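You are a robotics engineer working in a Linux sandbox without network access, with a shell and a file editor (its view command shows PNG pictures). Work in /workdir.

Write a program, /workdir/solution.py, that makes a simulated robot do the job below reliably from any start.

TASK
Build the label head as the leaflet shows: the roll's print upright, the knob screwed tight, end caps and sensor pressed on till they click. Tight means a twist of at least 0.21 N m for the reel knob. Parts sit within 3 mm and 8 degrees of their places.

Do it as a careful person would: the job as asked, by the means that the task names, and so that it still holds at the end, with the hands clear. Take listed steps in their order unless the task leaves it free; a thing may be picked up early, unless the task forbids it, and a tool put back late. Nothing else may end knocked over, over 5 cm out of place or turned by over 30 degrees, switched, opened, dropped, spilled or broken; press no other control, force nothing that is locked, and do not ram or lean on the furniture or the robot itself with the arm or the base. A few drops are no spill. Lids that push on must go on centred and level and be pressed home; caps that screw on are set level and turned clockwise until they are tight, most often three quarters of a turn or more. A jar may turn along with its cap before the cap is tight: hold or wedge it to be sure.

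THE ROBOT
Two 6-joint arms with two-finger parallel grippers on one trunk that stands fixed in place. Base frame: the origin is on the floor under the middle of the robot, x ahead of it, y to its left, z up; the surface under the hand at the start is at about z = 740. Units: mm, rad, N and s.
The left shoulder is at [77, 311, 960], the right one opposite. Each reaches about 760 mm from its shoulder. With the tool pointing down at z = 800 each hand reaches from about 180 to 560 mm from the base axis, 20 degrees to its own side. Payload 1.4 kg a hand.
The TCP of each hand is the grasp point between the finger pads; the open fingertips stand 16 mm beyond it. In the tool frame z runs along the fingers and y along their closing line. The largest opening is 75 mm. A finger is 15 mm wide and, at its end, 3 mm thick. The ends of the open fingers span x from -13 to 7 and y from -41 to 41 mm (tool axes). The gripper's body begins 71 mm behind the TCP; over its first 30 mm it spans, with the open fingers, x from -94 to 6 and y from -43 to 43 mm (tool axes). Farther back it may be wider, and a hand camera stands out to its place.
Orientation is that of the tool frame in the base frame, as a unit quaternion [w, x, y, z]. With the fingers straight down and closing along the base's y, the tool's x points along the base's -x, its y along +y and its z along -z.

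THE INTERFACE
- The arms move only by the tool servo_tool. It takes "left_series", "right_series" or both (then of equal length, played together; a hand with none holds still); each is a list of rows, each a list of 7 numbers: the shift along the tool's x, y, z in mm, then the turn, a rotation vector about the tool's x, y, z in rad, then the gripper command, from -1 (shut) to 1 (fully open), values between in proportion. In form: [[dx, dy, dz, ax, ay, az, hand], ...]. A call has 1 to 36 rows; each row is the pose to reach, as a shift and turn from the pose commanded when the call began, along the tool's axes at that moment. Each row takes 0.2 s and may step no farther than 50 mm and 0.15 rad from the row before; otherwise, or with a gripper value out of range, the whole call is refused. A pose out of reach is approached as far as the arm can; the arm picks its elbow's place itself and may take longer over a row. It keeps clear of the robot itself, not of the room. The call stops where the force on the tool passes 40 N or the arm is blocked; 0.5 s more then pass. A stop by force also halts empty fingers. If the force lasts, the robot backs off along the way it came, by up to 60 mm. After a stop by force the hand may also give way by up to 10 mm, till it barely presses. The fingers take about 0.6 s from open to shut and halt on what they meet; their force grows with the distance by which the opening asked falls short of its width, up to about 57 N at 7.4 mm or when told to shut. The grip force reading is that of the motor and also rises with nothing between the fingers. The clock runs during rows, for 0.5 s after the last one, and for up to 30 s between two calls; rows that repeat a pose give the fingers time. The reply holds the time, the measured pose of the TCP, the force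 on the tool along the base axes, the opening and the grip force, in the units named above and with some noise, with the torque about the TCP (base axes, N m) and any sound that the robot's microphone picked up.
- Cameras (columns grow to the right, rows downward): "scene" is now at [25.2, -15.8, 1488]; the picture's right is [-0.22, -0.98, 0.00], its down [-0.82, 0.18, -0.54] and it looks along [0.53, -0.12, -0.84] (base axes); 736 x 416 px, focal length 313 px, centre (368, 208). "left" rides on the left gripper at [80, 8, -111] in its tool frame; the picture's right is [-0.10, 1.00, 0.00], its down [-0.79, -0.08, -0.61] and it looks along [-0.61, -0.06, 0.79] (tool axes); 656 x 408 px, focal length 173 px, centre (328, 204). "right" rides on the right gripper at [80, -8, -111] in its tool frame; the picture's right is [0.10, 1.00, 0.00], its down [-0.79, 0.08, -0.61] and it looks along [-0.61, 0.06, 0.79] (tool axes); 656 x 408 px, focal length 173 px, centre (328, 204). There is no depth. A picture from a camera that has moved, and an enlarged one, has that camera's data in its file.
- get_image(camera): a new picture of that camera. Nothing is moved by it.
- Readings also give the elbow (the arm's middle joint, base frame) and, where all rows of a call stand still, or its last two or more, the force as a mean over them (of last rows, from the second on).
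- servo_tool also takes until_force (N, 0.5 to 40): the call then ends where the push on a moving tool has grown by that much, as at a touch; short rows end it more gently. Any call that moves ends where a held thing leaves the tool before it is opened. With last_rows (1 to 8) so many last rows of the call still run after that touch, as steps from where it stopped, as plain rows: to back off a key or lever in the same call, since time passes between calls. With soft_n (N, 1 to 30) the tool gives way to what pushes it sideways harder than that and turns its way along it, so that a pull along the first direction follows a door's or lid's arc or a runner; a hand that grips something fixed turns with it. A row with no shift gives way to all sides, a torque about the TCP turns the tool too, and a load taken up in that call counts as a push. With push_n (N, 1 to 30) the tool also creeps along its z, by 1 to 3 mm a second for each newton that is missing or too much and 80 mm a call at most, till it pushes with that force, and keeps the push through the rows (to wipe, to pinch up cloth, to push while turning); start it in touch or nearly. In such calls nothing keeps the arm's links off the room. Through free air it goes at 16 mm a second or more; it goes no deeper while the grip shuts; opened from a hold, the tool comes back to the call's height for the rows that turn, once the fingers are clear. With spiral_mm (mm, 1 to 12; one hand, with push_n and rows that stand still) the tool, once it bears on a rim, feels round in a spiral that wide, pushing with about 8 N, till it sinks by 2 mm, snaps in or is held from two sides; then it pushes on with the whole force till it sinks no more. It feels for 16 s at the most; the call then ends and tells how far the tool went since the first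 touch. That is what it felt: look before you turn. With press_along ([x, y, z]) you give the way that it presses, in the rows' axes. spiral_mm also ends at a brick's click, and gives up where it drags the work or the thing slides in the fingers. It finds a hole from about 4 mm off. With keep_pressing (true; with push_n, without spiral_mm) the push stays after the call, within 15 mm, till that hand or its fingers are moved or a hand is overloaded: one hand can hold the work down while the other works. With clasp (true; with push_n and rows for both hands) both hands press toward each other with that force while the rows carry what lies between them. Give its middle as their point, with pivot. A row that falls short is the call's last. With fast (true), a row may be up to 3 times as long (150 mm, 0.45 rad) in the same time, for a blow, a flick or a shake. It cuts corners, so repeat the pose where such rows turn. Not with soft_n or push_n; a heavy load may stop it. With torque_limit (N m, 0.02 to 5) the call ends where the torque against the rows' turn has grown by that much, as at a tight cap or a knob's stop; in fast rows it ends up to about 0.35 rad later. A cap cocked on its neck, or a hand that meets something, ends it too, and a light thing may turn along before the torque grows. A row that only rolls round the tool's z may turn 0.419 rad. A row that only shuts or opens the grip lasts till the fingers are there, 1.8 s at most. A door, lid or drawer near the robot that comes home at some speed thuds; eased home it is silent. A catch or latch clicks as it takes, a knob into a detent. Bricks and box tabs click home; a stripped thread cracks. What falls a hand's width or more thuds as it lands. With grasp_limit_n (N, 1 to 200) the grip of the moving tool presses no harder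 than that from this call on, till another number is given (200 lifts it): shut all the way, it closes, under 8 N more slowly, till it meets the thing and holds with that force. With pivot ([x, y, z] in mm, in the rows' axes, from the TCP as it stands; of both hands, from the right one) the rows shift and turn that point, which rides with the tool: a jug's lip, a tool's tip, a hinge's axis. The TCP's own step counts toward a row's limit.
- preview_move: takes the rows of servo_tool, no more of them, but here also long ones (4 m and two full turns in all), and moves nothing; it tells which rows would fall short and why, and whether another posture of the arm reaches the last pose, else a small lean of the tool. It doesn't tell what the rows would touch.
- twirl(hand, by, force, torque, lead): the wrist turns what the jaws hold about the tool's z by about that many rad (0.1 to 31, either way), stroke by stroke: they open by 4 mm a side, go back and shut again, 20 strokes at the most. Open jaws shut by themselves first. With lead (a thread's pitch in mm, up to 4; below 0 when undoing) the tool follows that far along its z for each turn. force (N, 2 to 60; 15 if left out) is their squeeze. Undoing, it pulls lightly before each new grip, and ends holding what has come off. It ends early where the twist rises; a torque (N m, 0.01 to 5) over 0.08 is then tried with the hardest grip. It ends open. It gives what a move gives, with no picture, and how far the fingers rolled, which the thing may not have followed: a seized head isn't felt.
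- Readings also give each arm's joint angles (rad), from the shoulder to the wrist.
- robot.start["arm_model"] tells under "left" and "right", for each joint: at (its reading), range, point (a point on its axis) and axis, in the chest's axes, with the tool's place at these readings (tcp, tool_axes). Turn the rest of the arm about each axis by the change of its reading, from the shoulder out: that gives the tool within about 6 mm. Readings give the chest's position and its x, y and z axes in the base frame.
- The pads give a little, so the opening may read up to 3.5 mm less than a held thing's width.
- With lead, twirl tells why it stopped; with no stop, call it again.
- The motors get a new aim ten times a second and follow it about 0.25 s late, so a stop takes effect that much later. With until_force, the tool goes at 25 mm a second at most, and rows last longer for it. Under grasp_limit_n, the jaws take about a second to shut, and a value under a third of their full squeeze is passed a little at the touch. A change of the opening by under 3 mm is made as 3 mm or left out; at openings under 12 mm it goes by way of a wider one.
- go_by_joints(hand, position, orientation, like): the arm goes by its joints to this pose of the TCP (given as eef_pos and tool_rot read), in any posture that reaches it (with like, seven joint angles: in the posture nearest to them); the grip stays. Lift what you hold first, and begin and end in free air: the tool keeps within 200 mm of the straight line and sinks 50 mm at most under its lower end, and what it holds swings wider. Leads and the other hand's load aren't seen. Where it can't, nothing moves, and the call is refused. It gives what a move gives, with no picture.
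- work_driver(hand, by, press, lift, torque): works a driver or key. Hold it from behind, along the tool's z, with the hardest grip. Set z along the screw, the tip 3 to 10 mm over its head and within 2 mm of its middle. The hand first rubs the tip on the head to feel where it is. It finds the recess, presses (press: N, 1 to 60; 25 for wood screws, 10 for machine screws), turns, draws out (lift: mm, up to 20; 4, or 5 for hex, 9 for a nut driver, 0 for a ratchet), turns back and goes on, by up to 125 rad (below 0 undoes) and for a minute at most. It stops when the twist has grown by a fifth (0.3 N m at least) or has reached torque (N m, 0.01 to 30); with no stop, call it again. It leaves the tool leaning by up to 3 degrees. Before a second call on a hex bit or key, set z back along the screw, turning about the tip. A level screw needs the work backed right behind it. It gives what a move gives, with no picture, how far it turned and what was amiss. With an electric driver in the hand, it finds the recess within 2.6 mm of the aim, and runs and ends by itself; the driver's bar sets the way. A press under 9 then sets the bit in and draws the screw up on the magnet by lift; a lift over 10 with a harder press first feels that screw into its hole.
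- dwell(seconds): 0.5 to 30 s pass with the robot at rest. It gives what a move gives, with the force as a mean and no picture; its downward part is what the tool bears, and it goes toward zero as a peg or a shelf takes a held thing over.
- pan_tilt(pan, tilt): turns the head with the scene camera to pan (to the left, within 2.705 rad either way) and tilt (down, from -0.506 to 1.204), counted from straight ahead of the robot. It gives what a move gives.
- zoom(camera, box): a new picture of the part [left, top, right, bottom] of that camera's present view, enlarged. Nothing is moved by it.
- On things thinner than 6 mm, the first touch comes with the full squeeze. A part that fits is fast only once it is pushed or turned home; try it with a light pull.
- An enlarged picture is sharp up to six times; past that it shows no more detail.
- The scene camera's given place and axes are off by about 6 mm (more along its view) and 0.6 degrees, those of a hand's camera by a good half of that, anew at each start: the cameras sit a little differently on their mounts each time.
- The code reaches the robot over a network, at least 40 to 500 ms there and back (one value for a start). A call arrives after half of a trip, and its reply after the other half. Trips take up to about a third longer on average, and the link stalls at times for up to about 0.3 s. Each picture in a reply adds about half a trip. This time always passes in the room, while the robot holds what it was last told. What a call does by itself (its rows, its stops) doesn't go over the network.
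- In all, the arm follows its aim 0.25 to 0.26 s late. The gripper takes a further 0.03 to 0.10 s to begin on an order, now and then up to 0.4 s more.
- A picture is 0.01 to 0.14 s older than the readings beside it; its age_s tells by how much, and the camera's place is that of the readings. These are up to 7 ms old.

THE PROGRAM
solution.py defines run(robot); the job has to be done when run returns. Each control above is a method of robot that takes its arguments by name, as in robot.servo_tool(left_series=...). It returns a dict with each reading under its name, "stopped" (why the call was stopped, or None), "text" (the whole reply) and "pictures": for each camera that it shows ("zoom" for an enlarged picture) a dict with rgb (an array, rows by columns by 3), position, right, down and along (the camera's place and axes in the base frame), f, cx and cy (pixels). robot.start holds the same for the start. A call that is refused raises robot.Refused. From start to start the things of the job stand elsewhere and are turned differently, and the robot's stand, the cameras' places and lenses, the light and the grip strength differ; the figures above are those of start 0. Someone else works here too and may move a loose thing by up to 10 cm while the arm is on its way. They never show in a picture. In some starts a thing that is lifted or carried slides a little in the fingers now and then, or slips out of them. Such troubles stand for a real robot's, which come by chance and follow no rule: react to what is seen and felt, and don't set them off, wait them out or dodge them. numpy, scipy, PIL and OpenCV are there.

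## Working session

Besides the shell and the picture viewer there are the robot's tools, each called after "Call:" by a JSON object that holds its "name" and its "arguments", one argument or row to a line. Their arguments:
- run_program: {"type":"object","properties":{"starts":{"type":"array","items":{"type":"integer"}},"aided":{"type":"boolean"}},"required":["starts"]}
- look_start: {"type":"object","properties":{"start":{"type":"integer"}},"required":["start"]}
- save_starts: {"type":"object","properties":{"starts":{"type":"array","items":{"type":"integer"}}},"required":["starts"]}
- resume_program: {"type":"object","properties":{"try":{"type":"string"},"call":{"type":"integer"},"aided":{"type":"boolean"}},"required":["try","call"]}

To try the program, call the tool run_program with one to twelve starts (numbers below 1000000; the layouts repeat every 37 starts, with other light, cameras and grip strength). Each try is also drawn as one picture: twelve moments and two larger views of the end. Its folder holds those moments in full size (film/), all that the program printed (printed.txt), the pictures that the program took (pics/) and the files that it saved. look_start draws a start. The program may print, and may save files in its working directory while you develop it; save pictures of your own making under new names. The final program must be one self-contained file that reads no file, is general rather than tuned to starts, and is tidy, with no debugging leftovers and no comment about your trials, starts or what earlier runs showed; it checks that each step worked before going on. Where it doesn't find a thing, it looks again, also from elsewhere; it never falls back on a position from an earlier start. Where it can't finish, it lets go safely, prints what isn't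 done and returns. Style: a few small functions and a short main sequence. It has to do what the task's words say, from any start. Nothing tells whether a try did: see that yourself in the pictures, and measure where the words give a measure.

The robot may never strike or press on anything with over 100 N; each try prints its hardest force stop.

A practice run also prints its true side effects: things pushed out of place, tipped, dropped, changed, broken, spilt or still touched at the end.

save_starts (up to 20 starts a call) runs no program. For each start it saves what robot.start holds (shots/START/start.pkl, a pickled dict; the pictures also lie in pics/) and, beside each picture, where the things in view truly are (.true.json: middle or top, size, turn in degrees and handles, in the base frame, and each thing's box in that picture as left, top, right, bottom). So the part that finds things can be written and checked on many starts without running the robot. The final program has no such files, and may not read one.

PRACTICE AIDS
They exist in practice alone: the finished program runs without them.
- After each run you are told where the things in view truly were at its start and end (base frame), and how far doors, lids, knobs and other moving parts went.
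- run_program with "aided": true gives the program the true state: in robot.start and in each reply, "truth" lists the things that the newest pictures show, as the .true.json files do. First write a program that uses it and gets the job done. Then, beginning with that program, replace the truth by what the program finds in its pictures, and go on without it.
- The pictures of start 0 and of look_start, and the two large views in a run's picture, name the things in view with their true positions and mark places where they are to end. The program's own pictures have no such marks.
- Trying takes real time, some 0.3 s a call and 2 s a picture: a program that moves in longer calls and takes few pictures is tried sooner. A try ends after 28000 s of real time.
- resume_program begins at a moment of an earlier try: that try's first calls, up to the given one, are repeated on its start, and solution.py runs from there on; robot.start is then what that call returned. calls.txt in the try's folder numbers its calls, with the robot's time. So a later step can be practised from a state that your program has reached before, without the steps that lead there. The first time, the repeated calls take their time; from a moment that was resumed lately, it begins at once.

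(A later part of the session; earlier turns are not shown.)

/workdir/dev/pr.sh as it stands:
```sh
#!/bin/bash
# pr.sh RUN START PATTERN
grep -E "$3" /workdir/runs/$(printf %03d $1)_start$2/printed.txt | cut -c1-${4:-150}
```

Call:
{"name": "run_program", "arguments": {
  "starts": [10],
  "aided": true
}}

```text
start 10: the program ran to its end; ended at 140 s after 92 calls; force stops 0; side effects: none; picture: runs/023_start10/film.png
truly, at the start (base frame, mm): label head plate middle [579.0, -122.0, 786.0], turned 1.0 degrees; reel hub middle [543.0, 151.0, 762.0], turned -61.0 degrees; narrow label roll middle [451.0, 309.0, 760.0], turned 47.0 degrees; reel disc middle [374.0, 70.0, 747.0], turned -60.0 degrees; guide roller middle [447.0, 380.0, 761.0], turned 125.0 degrees; guide roller middle [662.0, 65.0, 761.0], turned -168.0 degrees; drive roller middle [381.0, -303.0, 761.0], turned 55.0 degrees; card core middle [403.0, -234.0, 761.0], turned -13.0 degrees; peel block middle [470.0, -387.0, 761.0], turned -156.0 degrees; reel knob middle [639.0, 195.0, 748.0], turned 150.0 degrees; end cap middle [471.0, -2.0, 747.0], turned 91.0 degrees; gap sensor middle [526.0, -262.0, 749.0], turned -34.0 degrees
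truly, at the end (base frame, mm): label head plate middle [579.0, -122.0, 786.0], turned 1.0 degrees; reel hub middle [543.0, 151.0, 762.0], turned -61.0 degrees; narrow label roll middle [451.0, 309.0, 760.0], turned 47.0 degrees; reel disc middle [374.0, 70.0, 747.0], turned -60.0 degrees; guide roller middle [447.0, 380.0, 761.0], turned 125.0 degrees; guide roller middle [662.0, 65.0, 761.0], turned -168.0 degrees; drive roller middle [381.0, -303.0, 761.0], turned 55.0 degrees; card core middle [403.0, -234.0, 761.0], turned -13.0 degrees; peel block middle [470.0, -387.0, 761.0], turned -156.0 degrees; reel knob middle [639.0, 195.0, 748.0], turned 150.0 degrees; end cap middle [471.0, -2.0, 747.0], turned 91.0 degrees; gap sensor middle [526.0, -262.0, 749.0], turned -34.0 degrees
20. -27.] [-5.7 14.3 -3.5]
RESULT 730 830 6 [ 83. -68. -67.] [-3. 14.] [-4. 10.] [-4. 10.] [-4. 10.] [-5.3  8.5 -3.2]
RESULT 738 830 6 [ 89. -79. -61.] [-18. -26.] [-20. -31.] [-20. -31.] [-20. -31.] [-4.1 11.5 -1.9]
RESULT 738 815 6 [ 90. -79. -63.] [-15. -17.] [-20. -28.] [-20. -28.] [-20. -28.] [-5.9 14.8 -3.9]
RESULT 715 830 6 [ 73. -47. -78.] [-8.  2.] [-7. -4.] [-9. -7.] [-9. -7.] [-2.2  4.9 -0.9]
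RESULT 730 830 16 [ 83. -68. -67.] [-4. 13.] [-4. 13.] [-4. 13.] [-4. 13.] [-6.1  9.8 -4. ]
RESULT 738 810 16 [ 91. -79. -64.] [-22. -38.] [-22. -37.] [-22. -37.] [-22. -37.] [-4.6 13.4 -2.5]
RESULT 730 830 16 [ 83. -68. -67.] [-6.  4.] [-6.  3.] [-6.  3.] [-6.  3.] [-5.5 10.  -3.8]
RESULT 738 830 16 [ 89. -79. -61.] [-23. -41.] [-23. -40.] [-23. -40.] [-23. -40.] [-4.3 13.1 -2.1]
RESULT 738 815 16 [ 90. -79. -63.] [-15. -16.] [-17. -20.] [-17. -20.] [-17. -21.] [-5.1 12.  -2.5]
RESULT 715 830 16 [ 73. -47. -78.] [-6.  5.] [-6.  4.] [-6.  4.] [-6.  4.] [-2.8  4.2 -0.9]
cpu 6.173924357
............................................................................................................................................................................................................................................................................................................................................................................................................................................................................................................................................................................................................................................................................................................................................................................................................................................................................................................................................................................................................................................................................................................................................................................................................................................................................................................................................................................................................................................................................................................................................................
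```

```bash
cd /workdir; dev/pr.sh 23 10 'RESULT|Error' 150
```

```text
RESULT 730 830 2 [ 83. -68. -67.] [1. 8.] [-1.  9.] [1. 9.] [1. 9.] [-1.6  1.8 -1.3]
RESULT 738 810 2 [ 91. -79. -64.] [-21. -37.] [-21. -37.] [-21. -37.] [-21. -37.] [-3.9 12.3 -2.6]
RESULT 730 830 2 [ 83. -68. -67.] [-5. 11.] [ -9. -13.] [-10. -16.] [-10. -16.] [-3.8  9.7 -3.3]
RESULT 738 830 2 [ 89. -79. -61.] [-3. 25.] [-20. -30.] [-20. -30.] [-20. -30.] [-5.1 13.3 -2.8]
RESULT 738 815 2 [ 90. -79. -63.] [-14. -18.] [-14. -18.] [-14. -18.] [-14. -18.] [-4.   9.7 -2. ]
RESULT 715 830 2 [ 73. -47. -78.] [-4.  6.] [-5. -5.] [-7. -9.] [-7. -9.] [-1.4  3.6 -0.5]
RESULT 730 830 6 [ 83. -68. -67.] [-5. 15.] [-5. 16.] [-5. 16.] [-5. 16.] [-7.  11.2 -4.9]
RESULT 738 810 6 [ 91. -79. -64.] [-8.  6.] [-20. -27.] [-20. -27.] [-20. -27.] [-5.7 14.3 -3.5]
RESULT 730 830 6 [ 83. -68. -67.] [-3. 14.] [-4. 10.] [-4. 10.] [-4. 10.] [-5.3  8.5 -3.2]
RESULT 738 830 6 [ 89. -79. -61.] [-18. -26.] [-20. -31.] [-20. -31.] [-20. -31.] [-4.1 11.5 -1.9]
RESULT 738 815 6 [ 90. -79. -63.] [-15. -17.] [-20. -28.] [-20. -28.] [-20. -28.] [-5.9 14.8 -3.9]
RESULT 715 830 6 [ 73. -47. -78.] [-8.  2.] [-7. -4.] [-9. -7.] [-9. -7.] [-2.2  4.9 -0.9]
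RESULT 730 830 16 [ 83. -68. -67.] [-4. 13.] [-4. 13.] [-4. 13.] [-4. 13.] [-6.1  9.8 -4. ]
RESULT 738 810 16 [ 91. -79. -64.] [-22. -38.] [-22. -37.] [-22. -37.] [-22. -37.] [-4.6 13.4 -2.5]
RESULT 730 830 16 [ 83. -68. -67.] [-6.  4.] [-6.  3.] [-6.  3.] [-6.  3.] [-5.5 10.  -3.8]
RESULT 738 830 16 [ 89. -79. -61.] [-23. -41.] [-23. -40.] [-23. -40.] [-23. -40.] [-4.3 13.1 -2.1]
RESULT 738 815 16 [ 90. -79. -63.] [-15. -16.] [-17. -20.] [-17. -20.] [-17. -21.] [-5.1 12.  -2.5]
RESULT 715 830 16 [ 73. -47. -78.] [-6.  5.] [-6.  4.] [-6.  4.] [-6.  4.] [-2.8  4.2 -0.9]
```

```bash
cd /workdir; grep -h 'no longer' runs/01[0-5]_*/printed.txt | head; dev/pr.sh 22 14 'errors'; awk '/plan gap sensor/{n++} n==2' runs/022_start14/printed.txt | grep -E 'plan|loose|held|  plate|off|bear|grip' | grep -v snap | cut -c1-110 | head -22;  awk '/plan gap sensor/{n++} n==2' runs/022_start14/printed.txt | grep snap | head -12 | awk '{printf "%s%s ",$2,$3}'
```

```text
TROUBLE peel block it is no longer where it was [409]
  errors [ 0.7 -0.   0.2 -0.3  0.5 -1.8] [-12.8   2.3   0.9] [ 0.5 -0.1 -0.1] [ 1.6 -1.1  4.1] 1.34
  errors [ 0.7 -0.3  0.8  1.6 -1.1  0.7] [4.6 8.8 0.6] [-0.1 -0.1 -0.2] [ 1.1 -1.5 -2.6] 0.79
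  plan gap sensor right tilt 6 6 h 22 cost 1.3 0.0 from [344. 101. 740.] to [ 485. -142.  756.]
  loose gap sensor [1.4 1.4 0.4] 0.8
  loose gap sensor [ 0.5 -1.2  0.5] 0.78
  grip 17.6 17.0
  held gap sensor [-0.08  0.17  0.92] [-0.22  1.23 -0.22] 0.76 0.75
  held gap sensor [ 0.17 -0.02 -0.28] [-0.09 -0.14 -0.04] 0.71 0.66
  plate [ 1.31 -0.53 -0.02] [-0.01 -0.16 -0.1 ] 0.94
  held gap sensor [ 0.96 -0.26 -1.88] [ 0.2  -0.72 -0.26] 0.74 0.73
  plate [ 0.25 -0.22 -0.06] [ 0.04 -0.08 -0.08] 0.91
  off [2.08 0.27 1.7 ] [0.43 0.7  0.37]
  bear 4.0 3.0 [-0.81 -0.71  7.85] [ 0.14 -0.09  0.16] [-2.3 -0.5  6.2] False
  held gap sensor [ 0.69 -0.04 -1.11] [ 0.03 -0.24  0.08] 0.71 0.73
  plate [-0.    0.63  0.73] [ 0.09 -0.26  0.07] 0.97
  off [ 0.02  0.32 -1.07] [ 0.1  -0.07 -0.12]
  bear 4.0 3.0 [-1.15 -0.19  8.04] [-0.26  0.39  0.03] [-0.2 -0.9  4.3] False
  held gap sensor [ 0.2  -0.06 -0.37] [ 0.1  -0.11 -0.02] 0.7 0.72
  plate [-0.08 -0.18  0.47] [ 0.13 -0.27 -0.02] 0.97
  off [ 0.08  0.2  -0.52] [-0.01 -0.03 -0.05]
  bear 4.0 3.0 [-0.54 -0.78  8.94] [ 0.03  0.17 -0.06] [ 0.1 -0.6  5.4] False
  held gap sensor [ 0.06 -0.03 -0.2 ] [ 0.09 -0.15 -0.07] 0.7 0.74
  plate [-0.4   0.68  0.7 ] [ 0.14 -0.21  0.1 ] 0.93
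  off [-0.59  0.01  0.05] [ 0.12  0.3  -0.07]
141loose 142loose 143held 144held 145wide 146held 147wide 148held 149wide 150held 151wide 152held 
```

```bash
cd /workdir && wc -l src/*.py && cat src/00_head.py src/10_geometry.py src/15_parts.py
```

```text
   20 src/00_head.py
  144 src/10_geometry.py
   95 src/15_parts.py
  127 src/20_vision.py
  184 src/30_arm.py
  130 src/35_finding.py
   99 src/40_bench.py
  235 src/50_planning.py
   41 src/55_calibration.py
  202 src/60_handling.py
   76 src/65_screwing.py
   75 src/70_main.py
 1428 total
"""Builds the label head as its leaflet shows. Lengths are in mm, angles in degrees unless they are joints."""
from copy import copy
from dataclasses import dataclass
from functools import cached_property, lru_cache

import cv2
import numpy as np
from numpy.linalg import inv, norm
from scipy.optimize import least_squares
from scipy.spatial import ConvexHull
from scipy.spatial.transform import Rotation
from scipy.stats import theilslopes

cv2.setNumThreads(1)


class Trouble(Exception):
    """A step did not work out."""


# ---------------------------------------------------------------- poses and shapes

UP = np.array([0.0, 0.0, 1.0])


def rot(vector):
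    return cv2.Rodrigues(np.asarray(vector, float))[0]


def rotvec(R):
    return Rotation.from_matrix(R[:3, :3]).as_rotvec()


def pose(at=(0, 0, 0), turn=(0, 0, 0)):
    T = np.eye(4)
    T[:3, :3], T[:3, 3] = rot(turn), at
    return T


def spin(degrees, at=(0, 0, 0)):
    return pose(at, UP * np.radians(degrees))


def apply(T, points):
    return np.asarray(points, float) @ T[:3, :3].T + T[:3, 3]


def shifted(T, by):
    return pose(by) @ T


def between(a, b, share):
    return shifted(a, share * (b - a)[:3, 3]) @ pose(turn=share * rotvec(inv(a) @ b))


def steps_to(start, goal, shift, turn):
    count = int(max(norm((goal - start)[:3, 3]) / shift, norm(rotvec(inv(start) @ goal)) / turn)) + 1
    return [between(start, goal, (k + 1) / count) for k in range(count)]


def bearing(vector):
    return np.degrees(np.arctan2(vector[1], vector[0]))


def angle_between(a, b):
    return np.degrees(np.arctan2(norm(np.cross(a, b)), np.dot(a, b)))


def hull(points):
    """The convex hull of the points as rows [normal, offset]; inside, all rows give less than zero."""
    return np.unique(ConvexHull(points).equations.round(5), axis=0)


def depth_in(planes, points):
    return -(points @ planes[:, :3].T + planes[:, 3]).max(axis=-1)


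def hidden(points, eye, solids):
    """Which of the points lie behind one of the convex solids, as seen from the eye."""
    behind = np.zeros(len(points), bool)
    for planes in solids:
        start = planes[:, :3] @ eye + planes[:, 3] + 0.15
        slope = (points - eye) @ planes[:, :3].T
        cut = -start / np.where(abs(slope) < 1e-9, 1e-9, slope)
        enter = np.where(slope <= -1e-9, cut, 0).max(axis=1)
        behind |= np.maximum(enter, 0) < np.minimum(np.where(slope > -1e-9, cut, 1).min(axis=1), 1)
    return behind


class Prism:
    """An upright cylinder (size: radius) or box (size: two half widths); without height, a mere outline."""

    def __init__(self, size, bottom, top=None, at=(0, 0)):
        self.size, self.bottom, self.top = size, bottom, bottom if top is None else top
        self.at, self.round = np.array(at, float), np.isscalar(size)
        self.solid = self.top > self.bottom

    def outline(self, z, step):
        """Points round the outline at height z, and its directions there."""
        if self.round:
            a = np.linspace(0, 2 * np.pi, max(12, int(6.3 * self.size / step)), endpoint=False)
            return (np.c_[self.at + self.size * np.c_[np.cos(a), np.sin(a)], 0 * a + z],
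                    np.c_[-np.sin(a), np.cos(a), 0 * a])
        corners = np.c_[self.corners(), [z] * 4]
        return stack(line(corners[k - 1], corners[k], step) for k in range(4))

    def corners(self):
        if self.round:
            return self.outline(0, self.size / 4)[0][:, :2]
        return self.at + np.array([[1, 1], [-1, 1], [-1, -1], [1, -1]]) * self.size

    def vertices(self):
        return np.array([[*c, z] for c in self.corners() for z in (self.bottom, self.top)])

    def edges(self, eye, step):
        found = [self.outline(z, step) for z in {self.bottom, self.top}]
        if self.top - self.bottom > 5:
            uprights = self.corners()
            if self.round:
                to_eye = eye[:2] - self.at
                half = np.arccos(min(1, self.size / max(norm(to_eye), 1e-6)))
                a = np.radians(bearing(to_eye)) + np.array([half, -half])
                uprights = self.at + self.size * np.c_[np.cos(a), np.sin(a)]
            found += [line([*c, self.bottom], [*c, self.top], step) for c in uprights]
        return stack(found)


def line(a, b, step):
    a, b = np.array(a), np.array(b)
    count = max(2, int(norm(b - a) / step))
    return a + np.outer((np.arange(count) + 0.5) / count, b - a), np.tile((b - a) / norm(b - a), (count, 1))


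def stack(pairs):
    return tuple(np.concatenate(column) for column in zip(*pairs))


class Shape:
    """A rigid thing made of prisms; its origin is the middle of its foot."""

    def __init__(self, *prisms):
        self.prisms = prisms
        bodies = [p for p in prisms if p.solid]
        self.vertices = np.concatenate([p.vertices() for p in bodies])
        self.solids = [hull(p.vertices()) for p in bodies]
        self.height = self.vertices[:, 2].max()
        self.radius = norm(self.vertices[:, :2], axis=1).max()
        self.middle = UP * self.height / 2
        self.cloud = np.concatenate([p.outline(z, 8)[0] for p in bodies for z in np.arange(p.top, p.bottom, -15)])

    def edges(self, eye, step):
        points, along = stack(p.edges(eye, step) for p in self.prisms)
        seen = ~hidden(points, eye, self.solids)
        return points[seen], along[seen]


def grid(*ranges):
    return np.stack(np.meshgrid(*ranges, indexing="ij"), axis=-1).reshape(-1, len(ranges)).astype(float)


def placed(solids, T):
    return [planes @ inv(T) for planes in solids]


# ---------------------------------------------------------------- the kit

TABLE = 740.0
DECK, COLLAR = 16.0, 19.0  # heights of the plate's face and of its collars over the table
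SPINDLE, BACK_PIN, FRONT_PIN = (-90, 20), (-12, 40), (-30, -45)
SHAFT, POST, SOCKET, DOWELS = (45, 25), (106, 36), (30, -45), (100, -45)

PLATE = Shape(
    Prism((139, 74), 5.7, DECK),
    Prism(12, DECK, COLLAR, SPINDLE), Prism(4, COLLAR, 91.2, SPINDLE),
    Prism(8, DECK, COLLAR, BACK_PIN), Prism(4, COLLAR, 68.5, BACK_PIN),
    Prism(8, DECK, COLLAR, FRONT_PIN), Prism(4, COLLAR, 68.5, FRONT_PIN),
    Prism(12, DECK, COLLAR, SHAFT), Prism((5, 5), COLLAR, 53.4, SHAFT),
    Prism(18, DECK, COLLAR, POST), Prism(12.4, COLLAR, 53.2, POST),
    Prism(3, DECK, 37.5, (84, -45)), Prism(3, DECK, 37.5, (116, -45)),
    Prism((20.2, 12.2), DECK, 23.1, SOCKET), Prism((17.5, 9.5), 23.1, at=SOCKET))
PLATE_FACE = grid(np.arange(-130, 131, 20), np.arange(-60, 61, 20), [DECK])
LEAFLET = Shape(Prism((0.3, 210), 0, 297))
LEAFLET_FACE = grid([0], np.arange(-210, 211, 14), np.arange(0, 300, 18))

# Colours are ranges of log(red / green), log(blue / green) and log(green), each counted from the table's own.
BARE = (-0.12, 0.15), (-0.07, 0.07), (-0.9, 0.4)
PALE = (0.15, 0.5), (-0.12, 0.12), (-0.55, 1.0)
WHITE = (0.17, 0.5), (-0.12, 0.12), (-0.05, 1.0)
GREY = (0.18, 0.5), (-0.08, 0.12), (-0.7, 0.2)
BLACK = (0.08, 0.5), (-0.08, 0.12), (-2.2, -0.25)
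YELLOW = (0.25, 0.62), (-1.2, -0.16), (-0.4, 1.0)
BROWN = (0.25, 0.68), (-0.55, -0.14), (-1.6, 0.25)
ORANGE = (0.62, 1.1), (-0.8, -0.16), (-0.7, 0.4)
RED = (0.75, 1.7), (-0.22, 0.1), (-1.9, -0.3)
BLUE = (-0.6, 0.2), (0.28, 1.0), (-1.4, 0.1)
GREEN = (-0.7, 0.05), (-0.8, -0.22), (-1.3, 0.3)


@dataclass(eq=False)
class Part:
    name: str
    shape: Shape
    colour: tuple
    seat: tuple  # its foot on the plate
    entry: float  # the height of its foot where it meets what takes it
    hold: float  # the pads' height on it
    floor: float = 0  # the fingers stay above this height on it
    period: int = 0  # the turn after which it fits again; 0 if it is round
    squeeze: float = 50  # N
    has_top: bool = False  # it can stand upside down, and has another outline then
    clicks: bool = False
    pitch: float = 0  # of its thread
    at: np.ndarray = None  # its pose, if known
    done: bool = False

    @property
    def over(self):
        return self.entry - self.seat[2]

    @property
    def corners(self):
        return apply(self.at, self.shape.vertices)

    @property
    def middle(self):
        return apply(self.at, self.shape.middle)

    def width(self, grip):
        """How wide it is between the fingers."""
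        return np.ptp(self.shape.vertices[self.shape.vertices[:, 2] >= self.floor] @ grip[:3, 1])


def kit():
    """The parts in the leaflet's order."""
    roller = Shape(Prism(10, 0.5, 41.3), Prism(4.55, 41.7), Prism(4.55, 0.1))
    cap = Shape(Prism(9, 0, 12), Prism(7, 12, 14), Prism(4, 0))
    return [
        Part("reel hub", Shape(Prism(37.5, 0, 3), Prism(12.4, 3, 43), Prism(11.4, 44), Prism(4.5, 43.3)),
             BLACK, (*SPINDLE, COLLAR), 92, 24, floor=3.1),
        Part("label roll", Shape(Prism(28.9, 0, 40), *[Prism(r, z) for r in (13, 15.7) for z in (0, 40)]),
             YELLOW, (*SPINDLE, COLLAR + 3), COLLAR + 44, 20, squeeze=30),
        Part("reel disc", Shape(Prism(37.5, 0, 3), Prism(12.6, 3, 14.6), Prism(4.5, 14.6)),
             GREY, (*SPINDLE, COLLAR + 44.3), 92, 10.5, floor=3.1),
        Part("reel knob", Shape(Prism(10, 0, 5), Prism(15.5, 5, 16.3), Prism(4.3, 16.3)),
             ORANGE, (*SPINDLE, COLLAR + 59.3), 92, 9, has_top=True, pitch=1.25),
        Part("back guide roller", roller, PALE, (*BACK_PIN, COLLAR), 69.5, 18),
        Part("front guide roller", roller, PALE, (*FRONT_PIN, COLLAR), 69.5, 18),
        Part("back end cap", cap, BLUE, (*BACK_PIN, COLLAR + 42), 69.5, 8, has_top=True, clicks=True),
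        Part("front end cap", cap, BLUE, (*FRONT_PIN, COLLAR + 42), 69.5, 8, has_top=True, clicks=True),
        Part("card core", Shape(Prism(16.5, 0, 41.6), Prism(13, 41.6)),
             BROWN, (*POST, COLLAR), 54.5, 20, squeeze=10),
        Part("drive roller", Shape(Prism(16, 0.8, 41), Prism((5.5, 5.5), 41.8)),
             RED, (*SHAFT, COLLAR), 54.5, 18, period=90),
        Part("peel block", Shape(Prism((25.9, 8.9), 0, 41.7), Prism(3.6, 41.7, at=(16, 0)), Prism(3.6, 41.7, at=(-16, 0))),
             PALE, (*DOWELS, DECK), 38.5, 18, period=180),
        Part("gap sensor", Shape(Prism((16.8, 8.8), 0, 16), *[Prism((16.8, 3), 16, 47.2, (0, y)) for y in (-5.8, 5.8)]),
             GREEN, (*SOCKET, DECK), 23, 22, period=180, has_top=True, clicks=True)]
```

```bash
cd /workdir && cat src/20_vision.py src/30_arm.py
```

```text
# ---------------------------------------------------------------- fitting shapes to pictures

class View:
    """A picture and its camera; `camera` is the camera's pose in the frame that things are fitted in."""

    def __init__(self, picture):
        self.rgb, self.f = picture["rgb"], picture["f"]
        self.centre = np.array([picture["cx"], picture["cy"]]) - 0.5
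        self.camera = pose(picture["position"])
        self.camera[:3, :3] = Rotation.from_matrix(
            np.array([picture["right"], picture["down"], picture["along"]]).T).as_matrix()
        self.size = np.array(self.rgb.shape[1::-1])
        self.smooth = cv2.GaussianBlur(np.sqrt(self.rgb.astype(np.float32) * 255), (0, 0), 1.0)
        self.blinds = []

    def project(self, points):
        local = (points - self.camera[:3, 3]) @ self.camera[:3, :3]
        return local[..., :2] / np.maximum(local[..., 2:], 1) * self.f + self.centre

    def on_plane(self, pixels, z):
        rays = np.c_[(np.atleast_2d(pixels) - self.centre) / self.f, np.ones(len(np.atleast_2d(pixels)))]
        rays = rays @ self.camera[:3, :3].T
        return self.camera[:3, 3] + rays * (z - self.camera[2, 3]) / np.minimum(rays[:, 2:], -1e-3)

    def inside(self, pixels, rim=3):
        return ((pixels > rim) & (pixels < self.size - 1 - rim)).all(axis=-1)

    @cached_property
    def edge_distance(self):
        """For each of eight directions, the distance to the nearest edge that runs across it."""
        dx, dy = (cv2.Sobel(self.smooth, cv2.CV_32F, *order) for order in ((1, 0), (0, 1)))
        strongest = np.hypot(dx, dy).argmax(axis=2)[..., None]
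        dx, dy = (np.take_along_axis(d, strongest, 2)[..., 0] for d in (dx, dy))
        floor = max(6.0, 2.0 * np.median(np.hypot(dx, dy)))
        edges = cv2.Canny((8 * dx).astype(np.int16), (8 * dy).astype(np.int16), 8 * floor, 16 * floor, L2gradient=True)
        sector = np.arctan2(dy, dx) / np.pi * 8
        return np.array([cv2.distanceTransform(np.uint8((edges == 0) | (abs((sector - k + 4) % 8 - 4) > 1)),
                                               cv2.DIST_L2, 3) for k in range(8)])

    def visible_edges(self, shape, T, count):
        """Points on those edges of the shape at T that are in sight, and the edges' normals in the picture."""
        eye = self.camera[:3, 3]
        points, along = shape.edges(apply(inv(T), eye), (6 * shape.radius + shape.height) * 2 / count)
        world = apply(T, points)
        pixels = self.project(world)
        runs = self.project(world + 0.1 * along @ T[:3, :3].T) - pixels
        seen = self.inside(pixels) & ~hidden(world, eye, self.blinds) & (norm(runs, axis=1) > 1e-6)
        runs = runs[seen] / norm(runs[seen], axis=1, keepdims=True)
        return points[seen], np.c_[-runs[:, 1], runs[:, 0]]

    def edge_offsets(self, pixels, normals, reach):
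        """How far along each normal the likeliest edge lies, and how clear it is (0 to 1)."""
        steps = np.arange(-2 * reach - 1.5, 2 * reach + 1.6, 0.5)
        grid = (pixels[:, None] + normals[:, None] * steps[:, None]).astype(np.float32)
        profile = cv2.remap(self.smooth, grid, None, cv2.INTER_CUBIC, borderMode=cv2.BORDER_REPLICATE)
        slope = norm(profile[:, 2:] - profile[:, :-2], axis=2)
        before, here, after, steps = slope[:, :-2], slope[:, 1:-1], slope[:, 2:], steps[2:-2]
        clear = here ** 2 / (here ** 2 + 3.0 ** 2) * ((here >= before) & (here > after))
        best = np.arange(len(pixels)), (clear * here ** 0.3 * np.exp(-0.5 * (steps / reach) ** 2)).argmax(axis=1)
        bend = np.minimum(before[best] - 2 * here[best] + after[best], -1e-6)
        return steps[best[1]] + np.clip(0.25 * (before[best] - after[best]) / bend, -0.5, 0.5), clear[best]


def moved(points, pivot, changes):
    """The points under each of the changes [turn about the pivot, shift]."""
    turns = Rotation.from_rotvec(changes[:, :3]).as_matrix()
    return (points - pivot) @ turns.transpose(0, 2, 1) + pivot + changes[:, None, 3:]


def change_pose(change, pivot):
    return pose(pivot + change[3:], change[:3]) @ pose(-pivot)


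def doubt(turn, shift, axes=np.eye(3)):
    """The spread of a pose: degrees about and mm along the given axes."""
    return np.kron(np.eye(2), axes[:3, :3]) * np.r_[np.radians(np.ones(3) * turn), np.ones(3) * shift]


def search(view, shape, T, spread, pivot, rounds=5, tries=400):
    """A rough change of pose, in units of the spread, that lays the shape's edges on the picture's, and how well."""
    points, normals = view.visible_edges(shape, T, 130)
    if len(points) < 12:
        return np.zeros(6), 0.0
    points = apply(T, points)
    sector = np.round(np.arctan2(normals[:, 1], normals[:, 0]) / np.pi * 8).astype(int) % 8
    dice = np.random.default_rng(0)
    guesses = dice.normal(size=(3 * tries, 6)) * 1.2
    for left in range(rounds, 0, -1):
        pixels = view.project(moved(points, pivot, guesses @ spread.T))
        slack = np.clip(0.3 * np.median(norm(pixels[:40] - pixels[0], axis=2)), 2.5, 2.5 * left)
        column, row = np.clip(np.round(pixels), 0, view.size - 1).astype(int).transpose(2, 0, 1)
        match = np.maximum(0, 1 - view.edge_distance[sector, row, column] / slack).mean(axis=1)
        best = guesses[np.argsort(0.004 * (guesses ** 2).sum(axis=1) - match)[:14]]
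        scatter = dice.normal(size=(tries, 6)) * 0.35 * guesses.std(axis=0) * dice.random((tries, 1))
        guesses = np.r_[best, best[dice.integers(0, len(best), tries)] + scatter]
    return best[0], match.max()


def fit(views, shape, guess, spread, pivot=None, rough=True):
    """The pose of the shape that best explains the views, and the share of its edges that they bear out."""
    pivot = apply(guess, shape.middle) if pivot is None else pivot
    u = search(views[0], shape, guess, spread, pivot)[0] if rough else np.zeros(6)
    for reach in (4, 3, 2, 1.5, 1.5, 1):
        T = change_pose(spread @ u, pivot) @ guess
        rows, misses, weights = [np.eye(6)], [-u], [np.ones(6)]
        for view in views:
            points, normals = view.visible_edges(shape, T, 400)
            if len(points) < 12:
                continue
            pixels = view.project(moved(apply(guess, points), pivot, (u + 0.01 * np.eye(7, 6, -1)) @ spread.T))
            offsets, clear = view.edge_offsets(pixels[0], normals, reach)
            rows.append(((pixels[1:] - pixels[0]) * normals).sum(axis=2).T / 0.01)
            misses.append(offsets)
            weights.append(0.25 * clear)
        if len(rows) == 1:
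            return guess, 0.0
        rows, misses, weights = (np.concatenate(a) for a in (rows, misses, weights))
        step = np.zeros(6)
        for _ in range(4):
            trust = weights / (1 + ((misses - rows @ step) / (0.5 * reach)) ** 2)
            trust[:6] = 1
            step = np.linalg.solve((rows.T * trust) @ rows, (rows.T * trust) @ misses)
        u = u + step
    borne = (weights > 0.1) & (abs(misses - rows @ step) < 1.2)
    return change_pose(spread @ u, pivot) @ guess, borne[6:].mean()


# ---------------------------------------------------------------- the arms

DOWN = pose(turn=(0, np.pi, 0))
LINKS = [(0, 0, 0), (20, 0, 0), (0, 0, 264), (245, 0, 60), (0, 0, -74), (0, 0, 0)]
HINGES = np.eye(3)[[2, 1, 1, 1, 0, 2]]
FLANGE = pose((-44, 0, -166.3)) @ DOWN
UPPER_ARM, FOREARM, STRAIGHT = 264.0, np.hypot(245, 60), -np.arctan2(245, 60)
LOWEST = np.array([-2.5, -1.53, STRAIGHT, -3.1, -1.53, -2.05])
HIGHEST = np.array([2.5, 2.05, 1.48, -0.035, 1.53, 2.05])
STIFFNESS = np.array([80.0, 80, 80, 10, 10, 10])  # N m a rad
OPEN = 75.0


def chain(base, joints):
    frames = [pose(base)]
    for link, hinge, angle in zip(LINKS, HINGES, joints):
        frames.append(frames[-1] @ pose(link, hinge * angle))
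    return frames[1:]


def forward(base, joints):
    return chain(base, joints)[-1] @ FLANGE


def inverse(base, tools):
    """The joint angles for any number of tool poses; the elbow's is under its limit where they are too far."""
    wrist = tools @ inv(FLANGE)
    x, y, z = np.moveaxis(wrist[..., :3, 3] - base, -1, 0)
    yaw = np.arctan2(y, x)
    ahead = np.cos(yaw)[..., None] * wrist[..., 0, :3] + np.sin(yaw)[..., None] * wrist[..., 1, :3]
    aside = np.cos(yaw)[..., None] * wrist[..., 1, :3] - np.sin(yaw)[..., None] * wrist[..., 0, :3]
    pitch = np.arctan2(ahead[..., 2], wrist[..., 2, 2])
    out, up = np.hypot(x, y) + 74 * np.sin(pitch) - 20, z + 74 * np.cos(pitch)
    cosine = (out ** 2 + up ** 2 - UPPER_ARM ** 2 - FOREARM ** 2) / (2 * UPPER_ARM * FOREARM)
    bend = np.arccos(np.clip(cosine, -1, 1)) - np.maximum(cosine - 1, 0)
    shoulder = np.arctan2(out, up) - np.arctan2(FOREARM * np.sin(bend), UPPER_ARM + FOREARM * np.cos(bend))
    return np.stack([yaw, shoulder, bend + STRAIGHT, pitch - shoulder - bend - STRAIGHT,
                     -np.arcsin(np.clip(aside[..., 2], -1, 1)), np.arctan2(aside[..., 0], aside[..., 1])], axis=-1)


@lru_cache(None)
def hand_pieces(gap):
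    """The corners of the convex pieces of a hand, in its tool frame: the two blades first."""
    def slab(side, *rows):
        return np.array([(x, side * (gap / 2 + y), z) for z, back, front, thick in rows
                         for x in (back, front) for y in (0, thick)])
    blades = [slab(side, (16, -5, 7, 3), (-18, -38, 7, 10)) for side in (1, -1)]
    roots = [slab(side, (-18, -38, 7, 10), (-42, -72, 7, 24), (-60, -94, 7, 27)) for side in (1, -1)]
    camera = np.array([(x, y, z) for x, z in ((102, -124), (80, -104), (60, -125), (85, -145)) for y in (-28, 28)])
    return blades + roots + [grid((-94, 7), (-45, 45), (-101, -60)), grid((-80, -10), (-34, 34), (-215, -101)),
                             grid((-10, 80), (-14, 14), (-134, -116)), camera]


@lru_cache(None)
def hand_solids(gap):
    return [hull(piece) for piece in hand_pieces(gap)]


class Arm:
    """One arm. Poses going in and out are true ones: the errors of its readings are calibrated away."""

    def __init__(self, robot, name):
        self.robot, self.name, self.side = robot, name, 1 if name == "left" else -1
        self.base = np.array([60.0, 300.0 * self.side, 960.0])
        self.errors = np.zeros(15)  # six joints' zeros, the shift of the base, the camera's turn and shift
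        self.opening, self.clicked = OPEN, False
        self.load = self.grip = self.span = None  # the held part, the tool's pose in its frame, and its width
        self.note(robot.start)
        self.command = self.reading  # the pose that it was last told
        self.aim = self.reading  # the reading at which that would leave it here, in free air
        self.lens = View(robot.start["pictures"][name])
        self.mount = inv(self.reading) @ self.lens.camera

    def note(self, reply):
        w, *xyz = reply[self.name + "_tool_rot"]
        self.reading = pose(reply[self.name + "_eef_pos"], Rotation.from_quat([*xyz, w]).as_rotvec())
        self.gap = reply[self.name + "_finger_gap"]
        self.clicked |= any(sound in (reply.get("heard") or "") for sound in ("snap", "click"))
        if reply.get("heard"): print("    HEARD", reply["heard"])  #DBG
        self.force, self.torque = np.array(reply[self.name + "_contact_force"]), np.array(reply[self.name + "_torque"])
        return reply

    def true_tool(self, reading, errors):
        joints = inverse(self.base, reading)
        return forward(self.base + errors[6:9], joints + errors[:6]) @ inv(forward(self.base, joints)) @ reading

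    def true_camera(self, reading, errors):
        return self.true_tool(reading, errors) @ self.mount @ pose(errors[12:], errors[9:12])

    @property
    def tool(self):
        return self.true_tool(self.reading, self.errors)

    @property
    def held(self):
        return self.tool @ inv(self.grip)

    def joints(self, tools):
        return inverse(self.base + self.errors[6:9], tools)

    def slack(self, tools):
        """How far each joint stays from its limits, in rad."""
        joints = self.joints(tools) - self.errors[:6]
        return np.minimum(joints - LOWEST, HIGHEST - joints)

    def as_read(self, tool):
        reading = tool
        for _ in range(3):
            reading = reading @ inv(self.true_tool(reading, self.errors)) @ tool
        return reading

    def pressing(self, tool, force, at, twist=0.0):
        """The pose to aim at for the soft joints to press down at a point, and to twist about it, from a held pose."""
        base, joints = self.base + self.errors[6:9], self.joints(tool)
        torques = [T[:3, :3] @ hinge @ (np.cross(at - T[:3, 3], -UP * force) / 1000 + UP * twist)
                   for T, hinge in zip(chain(base, joints), HINGES)]
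        return forward(base, np.clip(joints + torques / STIFFNESS, LOWEST + self.errors[:6], HIGHEST + self.errors[:6]))

    def follow(self, path, rest=0, touching=False, **options):
        """Runs through the poses. Unless it is touching something, where it then rests corrects its later aims."""
        aims = [self.aim]
        for goal in path:
            aims += steps_to(aims[-1], self.as_read(goal), 48, 0.145)
        aims = aims[1:] + aims[-1:] * rest
        for first in range(0, len(aims), 36):
            steps = [inv(self.aim) @ T for T in aims[first:first + 36]]
            rows = [[*T[:3, 3].tolist(), *rotvec(T).tolist(), self.opening / OPEN * 2 - 1] for T in steps]
            reply = self.note(self.robot.servo_tool(**{self.name + "_series": rows}, **options))
            self.aim, self.command = self.aim @ steps[-1], self.command @ steps[-1]
            if reply["stopped"] or "out of reach" in reply["text"]:
                print("    STOPPED", reply["stopped"], reply["text"][-300:].replace("\n", " | "))  #DBG
                self.aim = self.command = self.reading
                break
        if self.load and self.opening == 0 and self.gap < self.span - 5:
            self.load = None
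            raise Trouble("it slipped out of the fingers")
        if not touching:
            self.command = between(self.command, self.reading, 0.08)
            self.aim = between(self.aim, self.reading, 0.5 if norm((self.aim - self.reading)[:3, 3]) < 8 else 1)
        return reply

    def move(self, goal, step=20.0, rest=0, **options):
        """Goes straight to a pose."""
        return self.follow(steps_to(self.true_tool(self.aim, self.errors), goal, step, 0.1), rest, **options)

    def set_opening(self, opening, **options):
        self.opening = min(opening, OPEN)
        return self.follow([], 3, True, **options)

    def look(self, around=None, radius=None):
        """A picture of the hand's camera; enlarged if a place is given."""
        self.lens.camera = self.true_camera(self.reading, self.errors)
        view = take(self.robot, self.name, self.lens, around, radius)
        self.reading = view.camera @ inv(self.mount)
        view.camera = self.true_camera(self.reading, self.errors)
        view.blinds = placed(hand_solids(round(self.gap))[:6], self.tool)
        return view


class Head:
    """The scene camera."""

    def __init__(self, robot):
        self.robot, self.lens, self.error = robot, None, np.eye(4)

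    def look(self, around=None, radius=None):
        view = take(self.robot, "scene", self.lens, around, radius)
        view.camera = view.camera @ self.error
        if around is None:
            self.lens = view
        return view


def take(robot, camera, lens, around, radius):
    """A picture of all that a camera shows, or an enlarged one of a place; `lens` is an earlier whole view."""
    if around is None:
        return View(robot.get_image(camera=camera)["pictures"][camera])
    depth = max(apply(inv(lens.camera), around)[2], 40)
    half = np.clip(radius * lens.f / depth, lens.size[1] / 12, lens.size[1] / 2) * lens.size / lens.size[1]
    middle = np.clip(lens.project(around), half, lens.size - half)
    box = np.round(np.r_[middle - half, middle + half]).astype(int).tolist()
    return View(robot.zoom(camera=camera, box=box)["pictures"]["zoom"])
```

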